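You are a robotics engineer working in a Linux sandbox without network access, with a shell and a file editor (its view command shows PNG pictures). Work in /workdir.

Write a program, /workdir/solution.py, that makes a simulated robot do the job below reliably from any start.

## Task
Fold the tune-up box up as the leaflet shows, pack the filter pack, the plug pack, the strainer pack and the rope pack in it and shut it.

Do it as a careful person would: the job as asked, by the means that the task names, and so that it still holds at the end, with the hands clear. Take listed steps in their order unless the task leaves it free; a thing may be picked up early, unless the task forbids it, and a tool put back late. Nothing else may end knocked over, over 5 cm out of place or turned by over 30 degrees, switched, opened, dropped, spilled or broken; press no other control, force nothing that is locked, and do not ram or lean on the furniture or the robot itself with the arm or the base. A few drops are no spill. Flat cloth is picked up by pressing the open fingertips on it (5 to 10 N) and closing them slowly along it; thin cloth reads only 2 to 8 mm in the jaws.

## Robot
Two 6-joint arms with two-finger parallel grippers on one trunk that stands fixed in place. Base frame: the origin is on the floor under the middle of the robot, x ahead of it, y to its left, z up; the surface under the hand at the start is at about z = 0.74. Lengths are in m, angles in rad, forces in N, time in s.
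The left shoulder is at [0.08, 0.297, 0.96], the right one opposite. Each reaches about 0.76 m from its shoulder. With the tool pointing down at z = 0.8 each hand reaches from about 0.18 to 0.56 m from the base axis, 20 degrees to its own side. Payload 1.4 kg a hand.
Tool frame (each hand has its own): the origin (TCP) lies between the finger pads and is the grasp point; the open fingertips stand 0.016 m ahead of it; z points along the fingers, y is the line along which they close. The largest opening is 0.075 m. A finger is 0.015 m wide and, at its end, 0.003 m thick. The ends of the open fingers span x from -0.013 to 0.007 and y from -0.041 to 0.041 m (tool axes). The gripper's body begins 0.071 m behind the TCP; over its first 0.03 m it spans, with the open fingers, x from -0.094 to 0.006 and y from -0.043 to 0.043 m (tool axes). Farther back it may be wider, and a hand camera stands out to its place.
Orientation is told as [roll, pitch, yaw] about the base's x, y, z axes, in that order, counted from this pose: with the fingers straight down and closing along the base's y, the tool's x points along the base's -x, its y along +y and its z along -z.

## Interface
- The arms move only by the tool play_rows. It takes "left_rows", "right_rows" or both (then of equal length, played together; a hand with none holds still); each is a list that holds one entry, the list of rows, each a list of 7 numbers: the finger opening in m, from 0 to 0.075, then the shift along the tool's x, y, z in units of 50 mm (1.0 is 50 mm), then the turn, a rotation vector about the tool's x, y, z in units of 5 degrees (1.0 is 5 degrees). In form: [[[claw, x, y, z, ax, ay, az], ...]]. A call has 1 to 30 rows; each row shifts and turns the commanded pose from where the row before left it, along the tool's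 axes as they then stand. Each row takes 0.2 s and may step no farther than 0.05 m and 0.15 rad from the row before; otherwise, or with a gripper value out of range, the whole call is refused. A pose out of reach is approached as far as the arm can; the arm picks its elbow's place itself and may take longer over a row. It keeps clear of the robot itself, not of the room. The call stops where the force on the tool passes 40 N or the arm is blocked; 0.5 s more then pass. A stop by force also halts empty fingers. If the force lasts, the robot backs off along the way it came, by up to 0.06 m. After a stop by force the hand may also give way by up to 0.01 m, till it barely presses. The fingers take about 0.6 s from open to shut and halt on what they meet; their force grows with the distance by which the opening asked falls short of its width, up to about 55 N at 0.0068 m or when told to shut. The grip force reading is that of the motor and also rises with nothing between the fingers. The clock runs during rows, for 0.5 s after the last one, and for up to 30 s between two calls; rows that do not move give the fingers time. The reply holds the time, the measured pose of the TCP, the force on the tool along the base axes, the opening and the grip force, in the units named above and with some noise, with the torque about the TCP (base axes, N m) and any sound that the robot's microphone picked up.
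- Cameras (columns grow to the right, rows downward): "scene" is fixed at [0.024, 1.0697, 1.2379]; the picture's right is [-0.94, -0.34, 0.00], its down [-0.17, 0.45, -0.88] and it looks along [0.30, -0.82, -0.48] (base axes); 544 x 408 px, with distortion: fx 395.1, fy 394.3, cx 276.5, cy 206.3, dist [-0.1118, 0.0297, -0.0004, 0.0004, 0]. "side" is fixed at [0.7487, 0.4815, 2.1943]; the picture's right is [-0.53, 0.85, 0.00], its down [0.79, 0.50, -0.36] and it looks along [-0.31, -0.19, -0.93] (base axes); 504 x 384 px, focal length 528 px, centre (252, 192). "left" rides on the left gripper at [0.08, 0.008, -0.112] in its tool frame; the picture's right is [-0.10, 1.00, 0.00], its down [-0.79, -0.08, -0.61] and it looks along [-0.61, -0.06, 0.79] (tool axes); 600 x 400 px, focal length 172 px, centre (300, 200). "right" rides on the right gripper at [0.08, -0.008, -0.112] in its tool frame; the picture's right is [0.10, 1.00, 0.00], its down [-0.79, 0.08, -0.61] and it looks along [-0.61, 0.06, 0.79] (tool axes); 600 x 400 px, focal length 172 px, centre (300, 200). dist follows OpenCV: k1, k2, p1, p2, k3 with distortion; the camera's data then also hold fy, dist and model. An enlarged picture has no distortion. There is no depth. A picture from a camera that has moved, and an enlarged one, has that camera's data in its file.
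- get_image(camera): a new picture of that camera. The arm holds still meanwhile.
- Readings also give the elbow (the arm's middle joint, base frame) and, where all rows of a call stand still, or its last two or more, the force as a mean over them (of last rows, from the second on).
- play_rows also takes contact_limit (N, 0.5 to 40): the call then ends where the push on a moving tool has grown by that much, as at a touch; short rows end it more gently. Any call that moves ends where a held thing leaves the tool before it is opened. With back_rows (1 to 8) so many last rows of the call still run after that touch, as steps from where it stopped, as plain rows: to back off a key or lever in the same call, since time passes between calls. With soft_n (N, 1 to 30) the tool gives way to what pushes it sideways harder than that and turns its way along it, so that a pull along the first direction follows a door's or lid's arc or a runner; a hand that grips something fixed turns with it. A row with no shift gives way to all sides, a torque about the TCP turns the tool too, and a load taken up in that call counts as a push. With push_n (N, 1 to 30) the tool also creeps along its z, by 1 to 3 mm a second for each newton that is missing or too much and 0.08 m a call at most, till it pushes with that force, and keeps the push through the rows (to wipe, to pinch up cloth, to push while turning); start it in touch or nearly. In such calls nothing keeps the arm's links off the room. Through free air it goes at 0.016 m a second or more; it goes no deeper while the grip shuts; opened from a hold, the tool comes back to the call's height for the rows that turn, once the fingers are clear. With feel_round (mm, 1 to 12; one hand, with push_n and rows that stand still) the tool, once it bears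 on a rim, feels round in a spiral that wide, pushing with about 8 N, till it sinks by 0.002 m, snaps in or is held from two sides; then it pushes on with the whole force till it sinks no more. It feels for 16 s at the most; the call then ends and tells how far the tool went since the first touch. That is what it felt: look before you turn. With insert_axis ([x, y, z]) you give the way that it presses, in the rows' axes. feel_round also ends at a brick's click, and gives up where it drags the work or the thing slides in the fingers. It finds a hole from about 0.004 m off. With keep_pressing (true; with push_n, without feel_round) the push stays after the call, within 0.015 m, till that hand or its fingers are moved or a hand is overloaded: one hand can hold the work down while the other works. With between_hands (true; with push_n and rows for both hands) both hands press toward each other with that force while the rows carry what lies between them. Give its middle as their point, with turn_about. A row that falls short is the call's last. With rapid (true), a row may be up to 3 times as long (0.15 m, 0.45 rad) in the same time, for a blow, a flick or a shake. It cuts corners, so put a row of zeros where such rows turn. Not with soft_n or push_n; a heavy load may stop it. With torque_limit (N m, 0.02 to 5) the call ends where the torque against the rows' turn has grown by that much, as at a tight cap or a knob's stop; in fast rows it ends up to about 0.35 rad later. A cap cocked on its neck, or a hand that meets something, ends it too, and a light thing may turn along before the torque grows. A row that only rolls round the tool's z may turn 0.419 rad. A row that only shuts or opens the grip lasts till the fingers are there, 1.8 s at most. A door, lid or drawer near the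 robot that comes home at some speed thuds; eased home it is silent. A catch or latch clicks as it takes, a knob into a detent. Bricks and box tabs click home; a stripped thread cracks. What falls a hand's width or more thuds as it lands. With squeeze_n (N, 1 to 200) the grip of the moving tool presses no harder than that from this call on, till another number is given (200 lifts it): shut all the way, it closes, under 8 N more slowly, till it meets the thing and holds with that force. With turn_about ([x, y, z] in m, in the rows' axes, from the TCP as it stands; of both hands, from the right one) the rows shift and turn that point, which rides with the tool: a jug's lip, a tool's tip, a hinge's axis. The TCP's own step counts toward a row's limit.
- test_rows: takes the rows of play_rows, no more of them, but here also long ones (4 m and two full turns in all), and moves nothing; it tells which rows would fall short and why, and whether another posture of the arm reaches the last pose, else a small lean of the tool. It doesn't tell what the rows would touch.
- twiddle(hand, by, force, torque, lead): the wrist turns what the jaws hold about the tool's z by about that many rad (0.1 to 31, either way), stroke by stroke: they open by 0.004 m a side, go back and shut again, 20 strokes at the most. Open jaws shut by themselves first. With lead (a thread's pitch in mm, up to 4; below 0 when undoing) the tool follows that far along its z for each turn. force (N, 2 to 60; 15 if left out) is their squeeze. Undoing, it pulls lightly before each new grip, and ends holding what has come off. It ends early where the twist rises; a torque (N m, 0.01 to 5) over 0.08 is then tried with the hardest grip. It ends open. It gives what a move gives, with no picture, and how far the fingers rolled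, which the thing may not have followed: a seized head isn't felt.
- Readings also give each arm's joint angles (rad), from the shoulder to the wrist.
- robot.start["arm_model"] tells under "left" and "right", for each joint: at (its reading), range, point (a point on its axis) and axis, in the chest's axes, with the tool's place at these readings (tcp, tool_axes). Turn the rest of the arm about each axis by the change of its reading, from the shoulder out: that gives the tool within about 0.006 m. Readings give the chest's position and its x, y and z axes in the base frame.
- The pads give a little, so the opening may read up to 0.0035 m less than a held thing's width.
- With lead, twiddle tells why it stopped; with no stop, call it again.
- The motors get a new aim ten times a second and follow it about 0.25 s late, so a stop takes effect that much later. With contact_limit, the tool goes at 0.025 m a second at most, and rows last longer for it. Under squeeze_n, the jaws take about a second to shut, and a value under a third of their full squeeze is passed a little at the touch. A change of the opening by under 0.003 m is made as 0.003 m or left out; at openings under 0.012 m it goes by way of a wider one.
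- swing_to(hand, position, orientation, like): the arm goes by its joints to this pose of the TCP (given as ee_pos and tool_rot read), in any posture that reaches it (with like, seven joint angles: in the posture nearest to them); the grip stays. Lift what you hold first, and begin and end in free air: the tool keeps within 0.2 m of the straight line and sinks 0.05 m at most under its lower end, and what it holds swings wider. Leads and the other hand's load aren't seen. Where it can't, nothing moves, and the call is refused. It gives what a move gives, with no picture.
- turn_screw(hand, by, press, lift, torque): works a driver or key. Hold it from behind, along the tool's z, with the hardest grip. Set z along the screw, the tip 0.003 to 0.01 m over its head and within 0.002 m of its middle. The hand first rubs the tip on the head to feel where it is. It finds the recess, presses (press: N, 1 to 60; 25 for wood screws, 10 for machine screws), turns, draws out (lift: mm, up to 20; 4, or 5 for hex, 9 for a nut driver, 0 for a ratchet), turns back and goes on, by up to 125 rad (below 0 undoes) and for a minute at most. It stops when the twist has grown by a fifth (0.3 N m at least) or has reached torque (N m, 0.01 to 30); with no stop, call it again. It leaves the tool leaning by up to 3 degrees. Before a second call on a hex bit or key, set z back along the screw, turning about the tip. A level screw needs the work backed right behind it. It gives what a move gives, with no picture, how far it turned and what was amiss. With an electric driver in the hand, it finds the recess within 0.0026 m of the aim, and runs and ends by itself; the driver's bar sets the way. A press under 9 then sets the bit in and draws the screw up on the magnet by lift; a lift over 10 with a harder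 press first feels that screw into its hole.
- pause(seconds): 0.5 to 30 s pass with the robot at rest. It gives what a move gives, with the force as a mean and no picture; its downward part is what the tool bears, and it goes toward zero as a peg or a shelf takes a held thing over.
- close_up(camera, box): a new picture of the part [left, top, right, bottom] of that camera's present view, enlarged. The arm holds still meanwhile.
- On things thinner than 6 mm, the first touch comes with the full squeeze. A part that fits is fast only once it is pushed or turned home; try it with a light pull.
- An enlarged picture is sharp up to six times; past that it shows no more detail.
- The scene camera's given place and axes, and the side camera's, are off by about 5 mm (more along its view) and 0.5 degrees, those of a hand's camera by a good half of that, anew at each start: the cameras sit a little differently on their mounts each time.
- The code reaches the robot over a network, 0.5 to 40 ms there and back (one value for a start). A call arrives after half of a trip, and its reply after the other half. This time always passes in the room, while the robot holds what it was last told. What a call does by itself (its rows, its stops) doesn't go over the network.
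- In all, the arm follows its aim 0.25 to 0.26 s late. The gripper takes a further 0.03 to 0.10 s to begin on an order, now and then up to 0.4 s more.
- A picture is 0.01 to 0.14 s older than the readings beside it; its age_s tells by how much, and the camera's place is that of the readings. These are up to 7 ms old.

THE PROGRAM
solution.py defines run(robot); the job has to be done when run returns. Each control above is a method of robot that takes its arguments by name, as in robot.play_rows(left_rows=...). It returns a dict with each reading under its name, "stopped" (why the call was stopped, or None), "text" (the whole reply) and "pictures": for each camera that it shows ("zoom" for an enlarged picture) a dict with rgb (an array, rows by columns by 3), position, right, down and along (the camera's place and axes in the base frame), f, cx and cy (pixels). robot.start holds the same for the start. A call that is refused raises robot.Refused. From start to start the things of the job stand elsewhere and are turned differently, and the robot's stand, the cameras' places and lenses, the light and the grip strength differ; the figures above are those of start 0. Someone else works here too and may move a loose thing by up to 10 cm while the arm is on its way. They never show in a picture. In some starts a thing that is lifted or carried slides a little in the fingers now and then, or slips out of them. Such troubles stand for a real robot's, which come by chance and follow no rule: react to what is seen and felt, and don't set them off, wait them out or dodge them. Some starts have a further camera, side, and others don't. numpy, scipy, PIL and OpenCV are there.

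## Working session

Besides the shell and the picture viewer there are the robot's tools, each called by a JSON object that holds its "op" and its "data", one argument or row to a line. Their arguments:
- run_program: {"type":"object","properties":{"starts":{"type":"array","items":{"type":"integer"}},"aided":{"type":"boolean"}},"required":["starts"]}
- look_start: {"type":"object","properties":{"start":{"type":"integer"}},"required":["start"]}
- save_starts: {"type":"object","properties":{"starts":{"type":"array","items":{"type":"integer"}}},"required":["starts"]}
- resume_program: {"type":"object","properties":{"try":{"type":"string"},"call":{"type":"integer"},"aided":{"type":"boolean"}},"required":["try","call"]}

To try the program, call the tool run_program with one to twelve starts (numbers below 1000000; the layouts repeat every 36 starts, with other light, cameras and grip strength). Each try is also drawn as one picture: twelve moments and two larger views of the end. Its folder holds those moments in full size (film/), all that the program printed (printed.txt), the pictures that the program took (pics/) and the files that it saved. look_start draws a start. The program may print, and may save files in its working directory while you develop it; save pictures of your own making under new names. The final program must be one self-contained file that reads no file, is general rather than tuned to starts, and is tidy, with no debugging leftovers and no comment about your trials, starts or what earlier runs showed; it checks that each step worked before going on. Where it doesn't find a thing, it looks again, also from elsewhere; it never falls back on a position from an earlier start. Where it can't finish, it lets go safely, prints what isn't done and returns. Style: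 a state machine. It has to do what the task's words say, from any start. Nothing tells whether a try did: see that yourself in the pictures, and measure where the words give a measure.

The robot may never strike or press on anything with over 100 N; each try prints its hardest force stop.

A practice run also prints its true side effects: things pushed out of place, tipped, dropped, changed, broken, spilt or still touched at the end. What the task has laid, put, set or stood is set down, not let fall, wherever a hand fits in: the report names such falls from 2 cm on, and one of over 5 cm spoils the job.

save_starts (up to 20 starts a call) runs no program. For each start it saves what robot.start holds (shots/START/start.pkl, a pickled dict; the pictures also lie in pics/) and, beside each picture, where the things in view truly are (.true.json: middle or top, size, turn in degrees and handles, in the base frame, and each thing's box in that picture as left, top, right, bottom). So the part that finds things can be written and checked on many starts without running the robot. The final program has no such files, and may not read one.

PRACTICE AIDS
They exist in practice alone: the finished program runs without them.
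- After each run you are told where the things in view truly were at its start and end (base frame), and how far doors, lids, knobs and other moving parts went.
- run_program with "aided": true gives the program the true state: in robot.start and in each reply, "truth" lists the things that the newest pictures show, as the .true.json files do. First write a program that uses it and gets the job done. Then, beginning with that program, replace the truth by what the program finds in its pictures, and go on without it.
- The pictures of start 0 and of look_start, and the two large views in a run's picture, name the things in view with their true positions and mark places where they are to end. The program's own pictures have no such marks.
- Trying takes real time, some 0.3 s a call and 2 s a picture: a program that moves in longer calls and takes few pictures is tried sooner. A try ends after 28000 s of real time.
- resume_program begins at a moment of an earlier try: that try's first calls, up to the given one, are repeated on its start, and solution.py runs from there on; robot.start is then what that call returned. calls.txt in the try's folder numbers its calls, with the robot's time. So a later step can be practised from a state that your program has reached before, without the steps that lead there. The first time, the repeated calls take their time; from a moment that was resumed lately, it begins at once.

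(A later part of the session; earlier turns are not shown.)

```bash
cd /workdir; ls; wc -l src/*.py dev/*.py; cat solution.py
```

```text
dev
pics
runs
shots
solution.py
src
start0
view
   110 src/a_geom.py
   232 src/b_arm.py
    89 src/c_box.py
   260 src/d_see.py
    85 src/e_rig.py
   141 src/f_plan.py
   588 src/g_fold.py
   107 src/h_shut.py
   113 src/i_pack.py
    29 dev/calfit.py
    18 dev/calfit2.py
    27 dev/calfit3.py
    26 dev/chain.py
    31 dev/clear_fit.py
    20 dev/clear_fit2.py
    16 dev/clear_fit3.py
   146 dev/exp.py
    28 dev/feas.py
    22 dev/feas2.py
    21 dev/feas3.py
    46 dev/feas4.py
    55 dev/fit0.py
   299 dev/g_fold_v2.py
    17 dev/geo.py
    10 dev/kin_test.py
    22 dev/layouts.py
    36 dev/mock.py
    11 dev/mont.py
   206 dev/old_g_fold.py
    22 dev/prise_test.py
    14 dev/rect.py
    13 dev/rect2.py
    12 dev/rect3.py
     8 dev/show.py
    19 dev/stiff.py
    10 dev/summ.py
    12 dev/t1.py
    12 dev/tops.py
    18 dev/util.py
  2951 total
import sys; sys.path.insert(0,'/workdir/dev')
from exp import *
def run(robot): session(robot,'dev/r85.pkl',go)
def go(R,E,H):
    R.watch=('front','ridge','inner','near side','near front ear'); sw=R.sweep
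    mock=getattr(H.robot,'mock',0) is True
    def sweep(*a,**k): sw(*a,**k); R.L('s','right')
    R.sweep=sweep; HOME=[(400,50,0)]
    def fold(c,least,liked,hands=HANDS):
        for i in range(9):
            a=E.angles(); 
            if a[c]+a['inner']*(c=='ridge')>=least: return
            p=R.settle(lambda:R.plan_straddle(c,hands),liked)
            if mock: R.assume({c:least+5})
            else: R.bend(p)
        raise Trouble(c)
    note=R.note; R.note=lambda t,*h:None if t.startswith(('held','peak')) else note(t,*h)
    R.roll_front(R.settle(R.plan_front,HOME)); mock and R.assume({'front':90,'ridge':80,'inner':99}); R.mark('front')
    if E.angles()['front']<85: return
    R.rock(*R.settle(lambda:R.plan_rock((93,43),(88,41)),[(380,25,0)])); mock and R.assume({'back':43}); R.mark('up')
    fold('far wing',82,HOME); fold('flap',44,HOME); R.mark('flap'); fold('near wing',82,[(360,0,0),(460,-25,20)]); R.mark('wings')
```

```bash
cd /workdir; cat src/a_geom.py src/b_arm.py src/c_box.py
```

```text
import itertools
import math

import cv2
import numpy as np
from scipy import ndimage
from scipy.spatial import distance
from scipy.spatial.transform import Rotation

# Lengths are in mm and angles in degrees everywhere; the robot's units appear only in Robot calls.

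X, Y, Z = np.eye(3)
TOOL_DOWN = np.diag([-1.0, 1.0, -1.0])
HANDS = ("left", "right")
TIP = 16.0                      # the fingertips lie this far ahead of the TCP
OPEN = 75.0


class Trouble(Exception):
    """A step did not work."""


class NoRoom(Trouble):
    """The arms can't do a step where the things now stand."""


def unit(v):
    v = np.asarray(v, float)
    return v / np.linalg.norm(v)


def wrap(angle, period=360.0):
    return (angle + period / 2) % period - period / 2


def sind(a):
    return math.sin(math.radians(a))


def cosd(a):
    return math.cos(math.radians(a))


def heading(v):
    return math.degrees(math.atan2(v[1], v[0]))


def rot(axis, angle):
    x, y, z = unit(axis)
    k = np.array([[0, -z, y], [z, 0, -x], [-y, x, 0]])
    return np.eye(3) + sind(angle) * k + (1 - cosd(angle)) * k @ k


def rotvec(R):
    return np.degrees(Rotation.from_matrix(R).as_rotvec())


def from_rotvec(v):
    return Rotation.from_rotvec(np.radians(v)).as_matrix()


def frame(R=None, p=(0, 0, 0)):
    T = np.eye(4)
    if R is not None:
        T[:3, :3] = R
    T[:3, 3] = p
    return T


def shift(*p):
    return frame(None, p[0] if len(p) == 1 else p)


def inv(T):
    return frame(T[:3, :3].T, -T[:3, :3].T @ T[:3, 3])


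def apply(T, points):
    return np.asarray(points, float) @ T[:3, :3].T + T[:3, 3]


def turn_about(point, axis, angle):
    R = rot(axis, angle)
    return frame(R, point - R @ np.asarray(point, float))


def planar(x, y, yaw, z=0.0):
    return frame(rot(Z, yaw), (x, y, z))


def blend(A, B, s):
    turn = from_rotvec(s * rotvec(A[:3, :3].T @ B[:3, :3]))
    return frame(A[:3, :3] @ turn, (1 - s) * A[:3, 3] + s * B[:3, 3])


def apart(A, B):
    """Distance and angle between two poses."""
    return np.linalg.norm(A[:3, 3] - B[:3, 3]), np.linalg.norm(rotvec(A[:3, :3].T @ B[:3, :3]))


def aim(along, camera_side):
    """Tool orientation with the fingers pointing along one direction and the camera toward another."""
    z = unit(along)
    x = unit(np.asarray(camera_side, float) - z * np.dot(z, camera_side))
    return np.column_stack([x, np.cross(z, x), z])


def tip_pose(R, point, tip=(0, 0, TIP)):
    """The TCP pose that puts a given point of the fingers on a point."""
    return frame(R, np.asarray(point, float) - R @ np.asarray(tip, float))
from a_geom import *


# ---------------------------------------------------------------- arms

JOINT_LOW = np.array([-148.0, -88.0, 2.0, -88.0, 2.0, -118.0])
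JOINT_HIGH = np.array([173.0, 118.0, 175.0, 88.0, 178.0, 118.0])
SHOULDER_Z = 960.0
UPPER_ARM, FOREARM, FOREARM_SLOPE = 264.0, math.hypot(245, 60), math.atan2(60, 245)
WRIST_IN_TOOL = np.array([-44.0, 0.0, -166.3])
JOINT_STIFFNESS = np.array([4.0, 7.0, 5.5, 0.3, 0.3, 0.17])     # N m per degree


def side_of(hand):
    return 1.0 if hand == "left" else -1.0


def arm_base(hand):
    return np.array([60.0, 300.0 * side_of(hand), SHOULDER_Z])


def posture(hand, T):
    """Joint angles for a TCP pose, the margin to the nearest joint limit, and points along the arm."""
    s = side_of(hand)
    wrist = apply(T, WRIST_IN_TOOL)
    d = wrist - arm_base(hand)
    yaw = heading(d)
    plane = rot(Z, yaw)
    R = plane.T @ T[:3, :3]
    pitch = math.atan2(-R[0, 2], -R[2, 2])
    roll = math.degrees(math.asin(max(-1.0, min(1.0, R[1, 2]))))
    rest = (rot(Y, math.degrees(pitch)) @ rot(X, roll)).T @ R @ TOOL_DOWN
    spin = heading(rest[:, 0])
    r = math.hypot(d[0], d[1]) - 20 + 74 * math.sin(pitch)
    h = d[2] + 74 * math.cos(pitch)
    span = math.hypot(r, h)
    spare = UPPER_ARM + FOREARM - span
    span = min(max(span, 30.0), UPPER_ARM + FOREARM - 1e-6)
    upper = math.atan2(h, r) + math.acos((UPPER_ARM ** 2 + span ** 2 - FOREARM ** 2) / (2 * UPPER_ARM * span))
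    er, eh = UPPER_ARM * math.cos(upper), UPPER_ARM * math.sin(upper)
    fore = math.degrees(FOREARM_SLOPE - math.atan2(h - eh, r - er))
    q2 = 90 - math.degrees(upper)
    q = np.array([-s * yaw, q2, 90 + fore - q2, 90 + math.degrees(pitch) - fore, 90 + s * roll, s * spin])
    margin = min(np.min(q - JOINT_LOW), np.min(JOINT_HIGH - q), spare)
    points = [arm_base(hand) + plane @ (20 + a, 0, b) for a, b in ((0, 0), (er, eh), (r, h))] + [wrist]
    return q, margin, np.array(points)


def true_pose(hand, q, errors=np.zeros(27)):
    """The TCP pose for joint readings, given the arm's errors: 6 joint offsets, then 7 link shifts."""
    s = side_of(hand)
    q = q + errors[:6]
    links = ((rot(Z, -s * q[0]), arm_base(hand)), (rot(Y, q[1]), (20, 0, 0)), (rot(Y, q[2] - 90), (0, 0, 264)),
             (rot(Y, q[3] - 90), (245, 0, 60)), (rot(X, s * (q[4] - 90)), (0, 0, -74)),
             (rot(Z, s * q[5]), (0, 0, 0)), (TOOL_DOWN, (-44, 0, -166.3)))
    T = np.eye(4)
    for (R, p), off in zip(links, errors[6:].reshape(7, 3)):
        T = T @ frame(R, p + off)
    return T


def joint_give(hand, q, point):
    """How far each joint gives way per newton along x, y and z at a point of the tool."""
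    here = apply(true_pose(hand, q), point)
    levers = np.array([apply(true_pose(hand, q + 0.01 * e), point) - here for e in np.eye(6)]) / math.radians(10)
    return levers / JOINT_STIFFNESS[:, None]


def camera_mount(hand):
    s = side_of(hand)
    axes = np.array([[-0.0978 * s, -0.7866, -0.6096], [0.9952, -0.0773 * s, -0.0599 * s], [0, -0.6126, 0.7904]])
    return frame(Rotation.from_matrix(axes).as_matrix(), (79.8, 7.8 * s, -112.0))


def cuboid(xs, ys, zs):
    return np.array([(x, y, z) for x in xs for y in ys for z in zs], float)


def rod(a, b, radius):
    along = unit(np.subtract(b, a))
    across = unit(np.cross(along, X if abs(along[0]) < 0.8 else Y))
    ring = np.array([rot(along, k * 45) @ across for k in range(8)]) * radius * 1.05
    return np.vstack([a + ring, b + ring])


def gripper_parts(hand, gap):
    """Convex pieces of the gripper in the tool frame."""
    levels = ((TIP, -5, 3), (-14, -35, 7.5), (-42, -64, 19), (-52, -100, 23), (-65, -100, 23))
    parts = []
    for s in (-1, 1):
        rings = [cuboid((x, 7), (s * gap / 2, s * (gap / 2 + t)), (z,)) for z, x, t in levels]
        parts += [np.vstack(pair) for pair in zip(rings, rings[1:])]
    y = 8 * side_of(hand)
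    return parts + [cuboid((-97, 7), (-43, 43), (-90, -65)), rod((-44, 0, -90), (-44, 0, -200), 29),
                    cuboid((68, 98), (y - 12, y + 12), (-135, -105)), rod((-20, 0, -122), (75, y, -124), 6)]


def arm_parts(hand, T):
    """Convex pieces of the arm in the base frame."""
    shoulder, elbow, forearm_end, wrist = posture(hand, T)[2]
    outward = unit(np.cross(T[:3, 2], np.cross(Z, wrist - shoulder)))
    return [rod(shoulder, elbow, 42), rod(elbow, forearm_end, 45), rod(forearm_end, wrist, 40),
            rod(wrist, wrist + 72 * outward, 32), rod(forearm_end, wrist + 55 * outward, 32)]


def build_finger_balls():
    """Balls (x, distance from the pad, z, radius) that fill one finger."""
    balls = []
    for depth in (1.5, 6, 11, 17, 24, 31, 39, 48, 58, 70):
        radius = np.interp(depth, (0, 30, 58, 68), (3, 7.5, 19, 23)) / 2
        back = np.interp(depth, (0, 58, 68), (-5, -64, -100)) + radius
        count = math.ceil((7 - radius - back) / max(5, 1.3 * radius)) + 1
        balls += [(x, radius, TIP - depth, radius) for x in np.linspace(back, 7 - radius, count)]
    return np.array(balls)


FINGER_BALLS = build_finger_balls()
PALM_BALLS = np.array([(x, y, -78, 14) for x in (-84, -64, -44, -24, -6) for y in (-30, -10, 10, 30)]
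                      + [(-44, 0, -z, 30) for z in (105, 125, 145, 166)]
                      + [(83, 0, -120, 24), (50, 0, -123, 12), (25, 0, -123, 12), (0, 0, -122, 12)], float)


def finger_balls(T, gap):
    x, y, z, radius = FINGER_BALLS.T
    centres = np.vstack([np.c_[x, s * (gap / 2 + y), z] for s in (-1, 1)])
    return np.c_[apply(T, centres), np.tile(radius, 2)]


def arm_balls(T, joints):
    """Balls (centre, radius) round the gripper's body and the arm, in the base frame."""
    shoulder, elbow, forearm_end, wrist = joints
    outward = unit(np.cross(T[:3, 2], np.cross(Z, wrist - shoulder)))
    arm = [(*forearm_end, 52), (*(wrist + 65 * outward), 38), (*((forearm_end + wrist) / 2 + 58 * outward), 34)]
    arm += [(*(forearm_end + s * (elbow - forearm_end)), 36) for s in (0.2, 0.4, 0.6, 0.8)]
    return np.vstack([np.c_[apply(T, PALM_BALLS[:, :3]), PALM_BALLS[:, 3]], arm])


class Hands:
    """Moves the two tools through absolute poses and keeps track of what they were told."""

    def __init__(self, robot):
        self.robot = robot
        self.reply = robot.start
        self.told = {h: self.pose(h) for h in HANDS}
        self.grip = {h: OPEN for h in HANDS}

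    def pose(self, hand):
        R = Rotation.from_euler("xyz", self.reply[hand + "_tool_rot"]).as_matrix() @ TOOL_DOWN
        return frame(R, 1000 * np.array(self.reply[hand + "_ee_pos"]))

    def force(self, hand):
        return np.array(self.reply[hand + "_contact_force"], float)

    def gap(self, hand):
        return 1000 * self.reply[hand + "_finger_gap"]

    def swing(self, hand, T):
        """Goes by the joints; returns whether the robot found a way."""
        q = np.radians(posture(hand, T)[0])
        try:
            self.reply = self.robot.swing_to(
                hand=hand, position=(T[:3, 3] / 1000).tolist(), like=np.insert(q, 2, 0.0).tolist(),
                orientation=Rotation.from_matrix(T[:3, :3] @ TOOL_DOWN).as_euler("xyz").tolist())
        except self.robot.Refused:
            return False
        self.told[hand] = self.pose(hand) if self.reply["stopped"] else T.copy()
        return not self.reply["stopped"]

    def move(self, paths, speed=150.0, turn=35.0, grips=None, settle=0, **options):
        """Follows the waypoints {hand: [pose, ...]}, with one opening for all of them or one for each.

        Two hands pass their waypoints together. Returns why the robot stopped early, or None.
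        """
        step, twist = min(0.2 * speed, 45.0), min(0.2 * turn, 8.0)
        count = max(1, *(len(p) for p in paths.values()))
        stops, openings = {}, {}
        for h, path in paths.items():
            stops[h] = [self.told[h], *path]
            stops[h] += stops[h][-1:] * (count - len(path))
            wanted = (grips or {}).get(h, self.grip[h])
            openings[h] = [self.grip[h], *wanted] if np.ndim(wanted) else [wanted] * (count + 1)
        marks = []
        for i in range(count):
            legs = [apart(*s[i:i + 2]) for s in stops.values()]
            n = max(1, math.ceil(max(max(d / step, a / twist) for d, a in legs) - 1e-6))
            marks += [(i, (k + 1) / n) for k in range(n)]
        marks += marks[-1:] * settle
        for first in range(0, len(marks), 30):
            tracks, rows = {}, {}
            for h in paths:
                part = marks[first:first + 30]
                tracks[h] = [self.told[h]] + [blend(*stops[h][i:i + 2], s) for i, s in part]
                widths = [np.clip(np.interp(s, (0, 1), openings[h][i:i + 2]), 0, OPEN) for i, s in part]
                rows[h + "_rows"] = [[self._row(*leg) for leg in zip(widths, tracks[h], tracks[h][1:])]]
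                self.grip[h] = float(widths[-1])
            self.reply = self.robot.play_rows(**rows, **options)
            stopped = self.reply["stopped"] or ("out of reach" if "out of reach" in self.reply["text"] else None)
            for h, track in tracks.items():
                self.told[h] = self._told_after(h, track, stopped)
            if stopped:
                return stopped
        return None

    @staticmethod
    def _row(width, A, B):
        step = inv(A) @ B
        return [float(width) / 1000] + (step[:3, 3] / 50).tolist() + (rotvec(step[:3, :3]) / 5).tolist()

    def _told_after(self, hand, track, stopped):
        if not stopped:
            return track[-1]
        here = self.pose(hand)
        if "row's line" not in stopped:
            return here
        fine = [blend(a, b, s) for a, b in zip(track, track[1:]) for s in np.linspace(0, 1, 21)]
        return min(fine, key=lambda T: np.dot(apart(T, here), (1.0, 0.5)))

    def go(self, hand, *poses, grip=None, **options):
        return self.move({hand: list(poses)}, grips=None if grip is None else {hand: grip}, **options)

    def set_grip(self, hand, width, **options):
        return self.go(hand, grip=width, settle=1, **options)

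    def pause(self, seconds):
        self.reply = self.robot.pause(seconds=seconds)

    def picture(self, camera, box=None):
        if box is None:
            self.seen = self.robot.get_image(camera=camera)
        else:
            self.seen = self.robot.close_up(camera=camera, box=[int(round(b)) for b in box])
        return self.seen["pictures"][camera if box is None else "zoom"]
from b_arm import *


# ---------------------------------------------------------------- the box

CARD = 3.0
TABLE_Z = 740.0


def mirrored(outline):
    return [(-u, v) for u, v in outline[::-1]]


def symmetric(half):
    return half + mirrored(half)


def build_panels():
    """Panel name -> (parent, point on its crease, crease axis, outline), in the flat blank.

    The origin lies on the table under the middle of the floor; the lid is toward +v.
    """
    ear = [(100, 83.5), (148, 83.5), (148, 124), (138, 143.2), (100, 143.2)]
    wing = [(92.5, 146.3), (100, 148), (110, 154.3), (120, 164), (129, 179), (137.2, 195.3), (137.2, 278.7),
            (92.5, 295.6)]
    panels = {
        "floor": (None, (0, 0), X, symmetric([(96.5, -86.6), (96.5, 86.6)])),
        "front": ("floor", (0, -86.6), -X, symmetric([(98, -140), (98, -86.6)])),
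        "ridge": ("front", (0, -139.7), -X, symmetric([(94.3, -146.4), (94.5, -140)])),
        "inner": ("ridge", (0, -146.4), -X, symmetric([(36, -198), (38, -201), (68, -201), (70, -198),
                                                       (91, -198), (94.3, -146.4)])),
        "back": ("floor", (0, 86.6), X, symmetric([(96.5, 86.6), (96.5, 140)])),
        "lid": ("back", (0, 139.7), X, symmetric([(92.5, 140), (92.5, 302.7)])),
        "flap": ("lid", (0, 302.3), X, symmetric([(87, 302.7), (76, 347.5)])),
    }
    for name, s in (("near", -1), ("far", 1)):
        def place(outline, s=s):
            return outline if s > 0 else mirrored(outline)
        panels[name + " side"] = ("floor", (s * 96.5, 0), -s * Y,
                                  place([(96.5, -83.5), (149.7, -83.5), (149.7, 83.5), (96.5, 83.5)]))
        panels[name + " front ear"] = (name + " side", (0, -83.2), -X, place([(u, -v) for u, v in ear[::-1]]))
        panels[name + " back ear"] = (name + " side", (0, 83.2), X, place(ear))
        panels[name + " wing"] = ("lid", (s * 92.5, 0), -s * Y, place(wing))
    return {name: (parent, np.array([*point, CARD / 2]), axis, np.array(outline, float))
            for name, (parent, point, axis, outline) in panels.items()}


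PANELS = build_panels()
CREASES = [name for name in PANELS if name != "floor"]


def panel_frames(angles):
    """Where each panel of the flat blank goes under the given crease angles."""
    frames = {"floor": np.eye(4)}
    for name in CREASES:
        parent, point, axis, _ = PANELS[name]
        frames[name] = frames[parent] @ turn_about(point, axis, angles.get(name, 0.0))
    return frames


class View:
    """A picture with its camera; the pose's columns are right, down and along."""

    def __init__(self, name, picture):
        self.name = name
        self.rgb = np.asarray(picture["rgb"])
        R = Rotation.from_matrix(np.column_stack([picture[k] for k in ("right", "down", "along")])).as_matrix()
        self.given = self.pose = frame(R, 1000 * np.asarray(picture["position"], float))
        self.f = np.array([picture["f"], picture.get("fy", picture["f"])], float)
        self.centre = np.array([picture["cx"], picture["cy"]], float) - 0.5
        self.size = self.rgb.shape[1::-1]
        if picture.get("dist") is not None:
            K = np.array([[self.f[0], 0, self.centre[0]], [0, self.f[1], self.centre[1]], [0, 0, 1]])
            self.rgb = cv2.undistort(self.rgb, K, np.asarray(picture["dist"], float))

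    def project(self, points, pose=None):
        c = apply(inv(self.pose if pose is None else pose), points)
        return self.centre + self.f * c[..., :2] / np.maximum(c[..., 2:], 1.0)

    def rays(self, pixels):
        xy = (np.asarray(pixels, float) - self.centre) / self.f
        return np.concatenate([xy, np.ones_like(xy[..., :1])], -1) @ self.pose[:3, :3].T

    def on_level(self, pixels, z):
        d = self.rays(pixels)
        return self.pose[:3, 3] + d * ((z - self.pose[2, 3]) / d[..., 2:])

    def holds(self, pixels, border=0.0):
        return np.all((pixels >= border) & (pixels <= np.array(self.size) - 1 - border), axis=-1)
```

```bash
cd /workdir; cat src/d_see.py src/e_rig.py
```

```text
from c_box import *


# ---------------------------------------------------------------- seeing

def card_likeness(rgb):
    """0 to 1 for each pixel: how much its colour is that of brown card, whatever the shade."""
    c = cv2.GaussianBlur(rgb.astype(np.float32), (0, 0), 0.7) + 2
    warmth = np.log(c[..., 0] / c[..., 2])
    tint = np.log(c[..., 0] / c[..., 1]) - 0.42 * warmth
    return (np.clip((warmth - 0.25) / 0.2, 0, 1) * np.clip((1.25 - warmth) / 0.15, 0, 1)
            * np.clip((0.18 - abs(tint)) / 0.06, 0, 1) * np.clip((c[..., 0] - 25) / 20, 0, 1))


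def sample(image, pixels):
    p = np.asarray(pixels, np.float32)
    return cv2.remap(image, p[..., 0], p[..., 1], cv2.INTER_LINEAR, borderMode=cv2.BORDER_REPLICATE)


def silhouette(view, parts):
    """Mask of the convex pieces (base frame) in a picture."""
    mask = np.zeros(view.size[::-1], np.uint8)
    for part in parts:
        depth = apply(inv(view.pose), part)[:, 2] - 25
        ahead, behind = depth > 0, depth <= 0
        if not ahead.any():
            continue
        s = (depth[ahead, None] / (depth[ahead, None] - depth[None, behind]))[..., None]
        cuts = (part[ahead, None] * (1 - s) + part[None, behind] * s).reshape(-1, 3)
        pixels = np.clip(view.project(np.vstack([part[ahead], cuts])), -2e4, 2e4)
        cv2.fillConvexPoly(mask, cv2.convexHull(np.round(pixels).astype(np.int32)), 1)
    return mask


def build_edge_samples():
    """Points along the panels' outlines, with panel number, direction along and direction outward."""
    rows = []
    for i, (_, _, _, outline) in enumerate(PANELS.values()):
        after = np.roll(outline, -1, 0)
        turn = np.sign(np.sum(outline[:, 0] * after[:, 1] - outline[:, 1] * after[:, 0]))
        for a, b in zip(outline, after):
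            length = np.linalg.norm(b - a)
            count, t = int(length / 6), (b - a) / length
            rows += [[i, *(a + (k + 0.5) / count * (b - a)), CARD / 2, *t, 0, turn * t[1], -turn * t[0], 0]
                     for k in range(count)]
    rows = np.array(rows)
    return rows[:, 0].astype(int), rows[:, 1:4], rows[:, 4:7], rows[:, 7:]


EDGE_PANEL, EDGE_POINT, EDGE_ALONG, EDGE_OUT = build_edge_samples()


def panel_slabs(frames):
    return [apply(frames[name], np.vstack([np.c_[outline, np.full(len(outline), z)] for z in (0, CARD)]))
            for name, (_, _, _, outline) in PANELS.items()]


def edge_points(frames):
    stack = np.array([frames[name] for name in PANELS])[EDGE_PANEL]
    return np.einsum("nij,nj->ni", stack[:, :3, :3], EDGE_POINT) + stack[:, :3, 3]


def outline_in(view, frames):
    """The points of the box's outer contour: panel numbers, places, pixels and outward directions."""
    R, middle = np.array([frames[name][:3, :3] for name in PANELS])[EDGE_PANEL], edge_points(frames)
    along, out = np.einsum("nij,nj->ni", R, EDGE_ALONG), np.einsum("nij,nj->ni", R, EDGE_OUT)
    across = np.cross(middle - view.pose[:3, 3], along)
    across *= np.sign(np.sum(across * out, 1))[:, None] / (np.linalg.norm(across, axis=1)[:, None] + 1e-9)
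    points = middle + R[:, :, 2] * (CARD / 2 * np.sign(np.sum(across * R[:, :, 2], 1)))[:, None]
    pixels = view.project(points)
    tangent = view.project(points + along) - pixels
    normal = np.c_[tangent[:, 1], -tangent[:, 0]] / (np.linalg.norm(tangent, axis=1)[:, None] + 1e-9)
    normal *= np.sign(np.sum((view.project(points + across) - pixels) * normal, 1))[:, None]
    box = silhouette(view, panel_slabs(frames)).astype(np.float32)
    beyond = sample(box, pixels[:, None] + np.array([2.5, 4.0])[None, :, None] * normal[:, None]).max(1)
    keep = view.holds(pixels, 4) & (apply(inv(view.pose), points)[:, 2] > 40) & (beyond < 0.3)
    return EDGE_PANEL[keep], points[keep], pixels[keep], normal[keep]


def find_card_edges(view, pixels, normals, reach, hidden):
    """Offsets along the normals to where the card ends, and whether such an edge was found."""
    s = np.arange(-np.ceil(reach.max()) - 4, np.ceil(reach.max()) + 4.01, 0.5)
    line = pixels[:, None] + s[None, :, None] * normals[:, None]
    step = ndimage.correlate1d(sample(view.card, line), np.r_[np.ones(6), 0, -np.ones(6)] / 6, mode="nearest")
    slope = -ndimage.gaussian_filter1d(sample(view.warm, line), 1.5, order=1)
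    usable = (step > 0.45) & (abs(s) <= reach[:, None]) & (sample(hidden, line) < 0.1) & view.holds(line, 2)
    score = np.where(usable, slope, 0) * np.exp(-0.5 * (s / reach[:, None]) ** 2)
    i, n = np.clip(score.argmax(1), 1, len(s) - 2), np.arange(len(pixels))
    a, b, c = slope[n, i - 1], slope[n, i], slope[n, i + 1]
    return s[i] + 0.5 * np.clip(0.5 * (a - c) / (a - 2 * b + c - 1e-9), -1, 1), score[n, i] > 0.6


class Estimate:
    """Kalman filter over the errors of arms and cameras, the box's place and its crease angles."""

    SLACK = np.array([1.6] * 3 + [0.3] * 3)

    def __init__(self):
        spreads = {"place": [1.0, 1.0, 0.2], "creases": [0.2] * len(CREASES)}
        for hand in HANDS:
            spreads[hand, "arm"] = [3.0] * 6 + [12.0] * 3 + [2.0] * 15 + [3.0] * 3
            spreads[hand, "mount"] = [3.5] * 3 + [0.35] * 3
            spreads[hand, "slack"] = list(self.SLACK)
        for camera in ("scene", "side"):
            spreads[camera] = [8.0, 8.0, 12.0] + [0.7] * 3
        ends = np.cumsum([len(s) for s in spreads.values()])
        self.part = {key: np.arange(end - len(s), end) for (key, s), end in zip(spreads.items(), ends)}
        self.P = np.diag(np.concatenate(list(spreads.values())) ** 2)
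        self.x = np.zeros(ends[-1])
        self.last_joints = {}
        self.lying_on = "floor"

    def loosen(self, index, spread, value=None):
        """Forgets what was known about some of the state."""
        self.P[index, :] = self.P[:, index] = 0
        self.P[index, index] = np.square(spread)
        if value is not None:
            self.x[index] = value

    def blur(self, index, spread):
        """Adds to the uncertainty of some of the state."""
        self.P[index, index] += np.square(spread)

    def crease_index(self, name):
        return self.part["creases"][CREASES.index(name)]

    def box(self, x=None):
        return planar(*(self.x if x is None else x)[self.part["place"]], TABLE_Z)

    def move_box(self, T):
        self.x[self.part["place"]] = *T[:2, 3], heading(T[:, 0])

    def angles(self, x=None):
        return dict(zip(CREASES, (self.x if x is None else x)[self.part["creases"]]))

    def frames(self, x=None, changes=None):
        """Where the panels of the flat blank now are, or would be with some angles changed."""
        frames = panel_frames({**self.angles(x), **(changes or {})})
        root = self.box(x) @ inv(frames[self.lying_on])
        return {name: root @ F for name, F in frames.items()}

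    @staticmethod
    def nudge(d):
        return frame(from_rotvec(d[3:]), d[:3])

    def tool_at(self, hand, q, x=None):
        x = self.x if x is None else x
        return true_pose(hand, q, x[self.part[hand, "arm"]]) @ self.nudge(x[self.part[hand, "slack"]])

    def tool(self, hand, read, x=None):
        """Where the TCP truly is when it reads as given."""
        return self.tool_at(hand, posture(hand, read)[0], x)

    def reading(self, hand, true):
        """What the TCP has to read to be truly at a pose."""
        read = true
        for _ in range(4):
            read = read @ inv(self.tool(hand, read)) @ true
        return read

    def camera(self, view, x=None):
        x = self.x if x is None else x
        if view.name not in HANDS:
            return view.given @ self.nudge(x[self.part[view.name]])
        mount = camera_mount(view.name)
        return self.tool(view.name, view.given @ inv(mount), x) @ mount @ self.nudge(x[self.part[view.name, "mount"]])

    def arm_moved(self, hand, read):
        """The play in the joints is the less known the farther the arm has gone since its last picture."""
        q = posture(hand, read)[0]
        kept = math.exp(-np.abs(q - self.last_joints.get(hand, q)).max() / 20)
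        index = self.part[hand, "slack"]
        self.x[index] *= kept
        self.P[index, :] *= kept
        self.P[:, index] *= kept
        self.P[index, index] += (1 - kept ** 2) * self.SLACK ** 2
        self.last_joints[hand] = q

    def _jacobian(self, view, x, panels, points, normals):
        """How far each contour point moves along its normal, per unit of each state variable."""
        pose, eps = self.camera(view, x), 0.01
        J = np.zeros((len(points), len(x)))
        pixels = view.project(points, pose)
        keys = [(view.name, k) for k in ("arm", "mount", "slack")] if view.name in HANDS else [view.name]
        for j in np.concatenate([self.part[k] for k in keys]):
            moved = self.camera(view, x + eps * (np.arange(len(x)) == j))
            J[:, j] = np.sum((view.project(points, moved) - pixels) * normals, 1) / eps
        back = np.array([inv(F) for F in self.frames(x).values()])
        for j in np.concatenate([self.part["place"], self.part["creases"]]):
            change = (np.array(list(self.frames(x + eps * (np.arange(len(x)) == j)).values())) @ back)[panels]
            moved = np.einsum("nij,nj->ni", change[:, :3, :3], points) + change[:, :3, 3]
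            J[:, j] = np.sum((view.project(moved, pose) - pixels) * normals, 1) / eps
        return J

    def _solve(self, x, J, offsets, weights):
        """One Kalman update, linearised at x."""
        information = np.linalg.inv(self.P) + J.T @ (J * weights[:, None])
        P = np.linalg.inv(information)
        return self.x + P @ (J.T @ (weights * (offsets + J @ (x - self.x)))), P

    def fit(self, views, least=0.55):
        """Takes in the box's contour from pictures; returns the share of it that was found in place."""
        x, P = self.x.copy(), self.P
        for widest in (30, 20, 12, 8, 5, 3, 2.5):
            J, offsets, found, reach = [], [], [], []
            for view in views:
                view.pose = self.camera(view, x)
                panels, points, pixels, normals = outline_in(view, self.frames(x))
                clear = sample(view.hidden, pixels[:, None])[:, 0] < 0.1 if len(pixels) else np.zeros(0, bool)
                if clear.sum() < 5:
                    continue
                J.append(self._jacobian(view, x, panels[clear], points[clear], normals[clear]))
                reach.append(np.clip(3 * np.sqrt(np.sum(J[-1] @ self.P * J[-1], 1)), 2.5, widest))
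                edges = find_card_edges(view, pixels[clear], normals[clear], reach[-1], view.hidden)
                offsets.append(edges[0])
                found.append(edges[1])
            if not J:
                return 0.0
            J, offsets, found, reach = (np.concatenate(a) for a in (J, offsets, found, reach))
            start, rest = x, offsets
            for scale in (1.0, 0.5, 0.25, 0.15):
                weights = found / (1 + (rest / np.maximum(scale * reach, 0.7)) ** 2) ** 2
                x, P = self._solve(start, J, offsets, weights)
                rest = offsets - J @ (x - start)
        share = float(np.mean(found & (abs(rest) < 1.2)))
        if share >= least and found.sum() >= 20:
            self.x, self.P = x, P
        for view in views:
            view.pose = self.camera(view)
        return share

    def fit_fingertips(self, view, gap):
        """Ties a hand camera to its fingers, from a close picture of the open fingertips over card."""
        hand = view.name
        index = self.part[hand, "mount"]
        tips = np.array([(6.3, s * (gap / 2 + 1.3), 15.3) for s in (-1, 1)])

        def predict(d):
            return view.project(tips, camera_mount(hand) @ self.nudge(d)).ravel()

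        seen, scale = [], view.f[0] / 172
        for u, v in predict(self.x[index]).reshape(2, 2):
            left, top = int(u - 14 * scale), int(v - 14 * scale)
            if left < 0 or top < 0:
                return False
            red = cv2.GaussianBlur(view.rgb[top:int(v + 14 * scale), left:int(u + 14 * scale), 0], (0, 0), 1.0)
            labels, _ = ndimage.label(red < 0.5 * (np.percentile(red, 3) + np.percentile(red, 65)))
            bottom = labels[-1][labels[-1] > 0]
            if not bottom.size:
                return False
            rows, columns = np.nonzero(labels == np.bincount(bottom).argmax())
            near = rows <= rows.min() + 0.8 * scale
            if rows.min() == 0 or np.ptp(columns[near]) > 5 * scale:
                return False
            seen += [left + columns[near].mean(), top + rows.min() - 0.5]
        J = np.zeros((4, len(self.x)))
        base = predict(self.x[index])
        J[:, index] = np.column_stack([(predict(self.x[index] + 0.01 * e) - base) / 0.01 for e in np.eye(6)])
        self.x, self.P = self._solve(self.x, J, np.array(seen) - base, np.full(4, 1 / (0.25 * scale) ** 2))
        return True
from d_see import *


# ---------------------------------------------------------------- hands and eyes together

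def other(hand):
    return HANDS[hand == "left"]


class Rig:
    """Moves the hands in true coordinates and keeps the estimate up to date."""

    def __init__(self, robot):
        self.hands = Hands(robot)
        self.estimate = Estimate()

    def where(self, hand):
        return self.estimate.tool(hand, self.hands.pose(hand))

    def aimed(self, hand):
        return self.estimate.tool(hand, self.hands.told[hand])

    def pushing(self, hand, T, force, point):
        """The aim at which the soft joints, held back at a pose, make a point of the tool exert a force."""
        q = posture(hand, self.estimate.reading(hand, T))[0]
        return self.estimate.tool_at(hand, q + joint_give(hand, q, point) @ force)

    def move(self, paths, **options):
        readings = {h: [self.estimate.reading(h, T) for T in path] for h, path in paths.items()}
        if any(posture(h, T)[1] < 1 for h, path in readings.items() for T in path):
            raise Trouble("a pose is out of the arm's reach")
        stopped = self.hands.move(readings, **options)
        if stopped and "left the tool" not in stopped and "contact_limit" not in options:
            raise Trouble("the arm was stopped: " + stopped)
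        return stopped

    def go(self, hand, *poses, grip=None, **options):
        return self.move({hand: poses}, grips=None if grip is None else {hand: grip}, **options)

    def rebase(self, hand):
        """Takes the pose of a free hand as its command, which pushing lets drift."""
        self.hands.told[hand] = self.hands.pose(hand)

    def home_in(self, hand, T, within=1.2, **options):
        """Brings a free hand to a pose, making up for what the soft joints fall short."""
        self.go(hand, T, **{"speed": 80.0, "settle": 1, **options})
        for _ in range(3):
            if np.linalg.norm(apply(self.where(hand), TIP * Z) - apply(T, TIP * Z)) < within:
                break
            self.rebase(hand)
            self.go(hand, T, settle=1)

    def swing(self, hand, T):
        return self.hands.swing(hand, self.estimate.reading(hand, T))

    def robot_parts(self, without_camera_of=None):
        parts = [cuboid((-110, 130), (-410, 410), (835, 905)), rod((0, 0, 300), (0, 0, 840), 75)]
        for hand in HANDS:
            T = self.where(hand)
            own = gripper_parts(hand, self.hands.gap(hand))
            parts += [apply(T, p) for p in (own[:-2] if hand == without_camera_of else own)] + arm_parts(hand, T)
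        return parts

    def prepare(self, camera, picture):
        view = View(camera, picture)
        if camera in HANDS:
            self.estimate.arm_moved(camera, view.given @ inv(camera_mount(camera)))
        view.pose = self.estimate.camera(view)
        view.card = card_likeness(view.rgb)
        view.warm = view.rgb[..., 0].astype(np.float32) - view.rgb[..., 2]
        grow = 2 * int(np.clip(view.f[0] / 130, 5, 14)) + 1
        view.hidden = cv2.dilate(silhouette(view, self.robot_parts(camera)),
                                 np.ones((grow, grow), np.uint8)).astype(np.float32)
        return view

    def view(self, camera, around=None):
        """A new picture; enlarged to hold the given points, if any."""
        if around is None:
            return self.prepare(camera, self.hands.picture(camera))
        whole = View(camera, self.hands.robot.start["pictures"][camera])
        pose = self.estimate.camera(whole) if camera not in HANDS else self.where(camera) @ camera_mount(camera)
        pixels = whole.project(around, pose)
        low = np.clip(pixels.min(0), 0, np.array(whole.size) - 40)
        high = np.clip(pixels.max(0), low + 39, whole.size)
        return self.prepare(camera, self.hands.picture(camera, [*low, *high]))
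```

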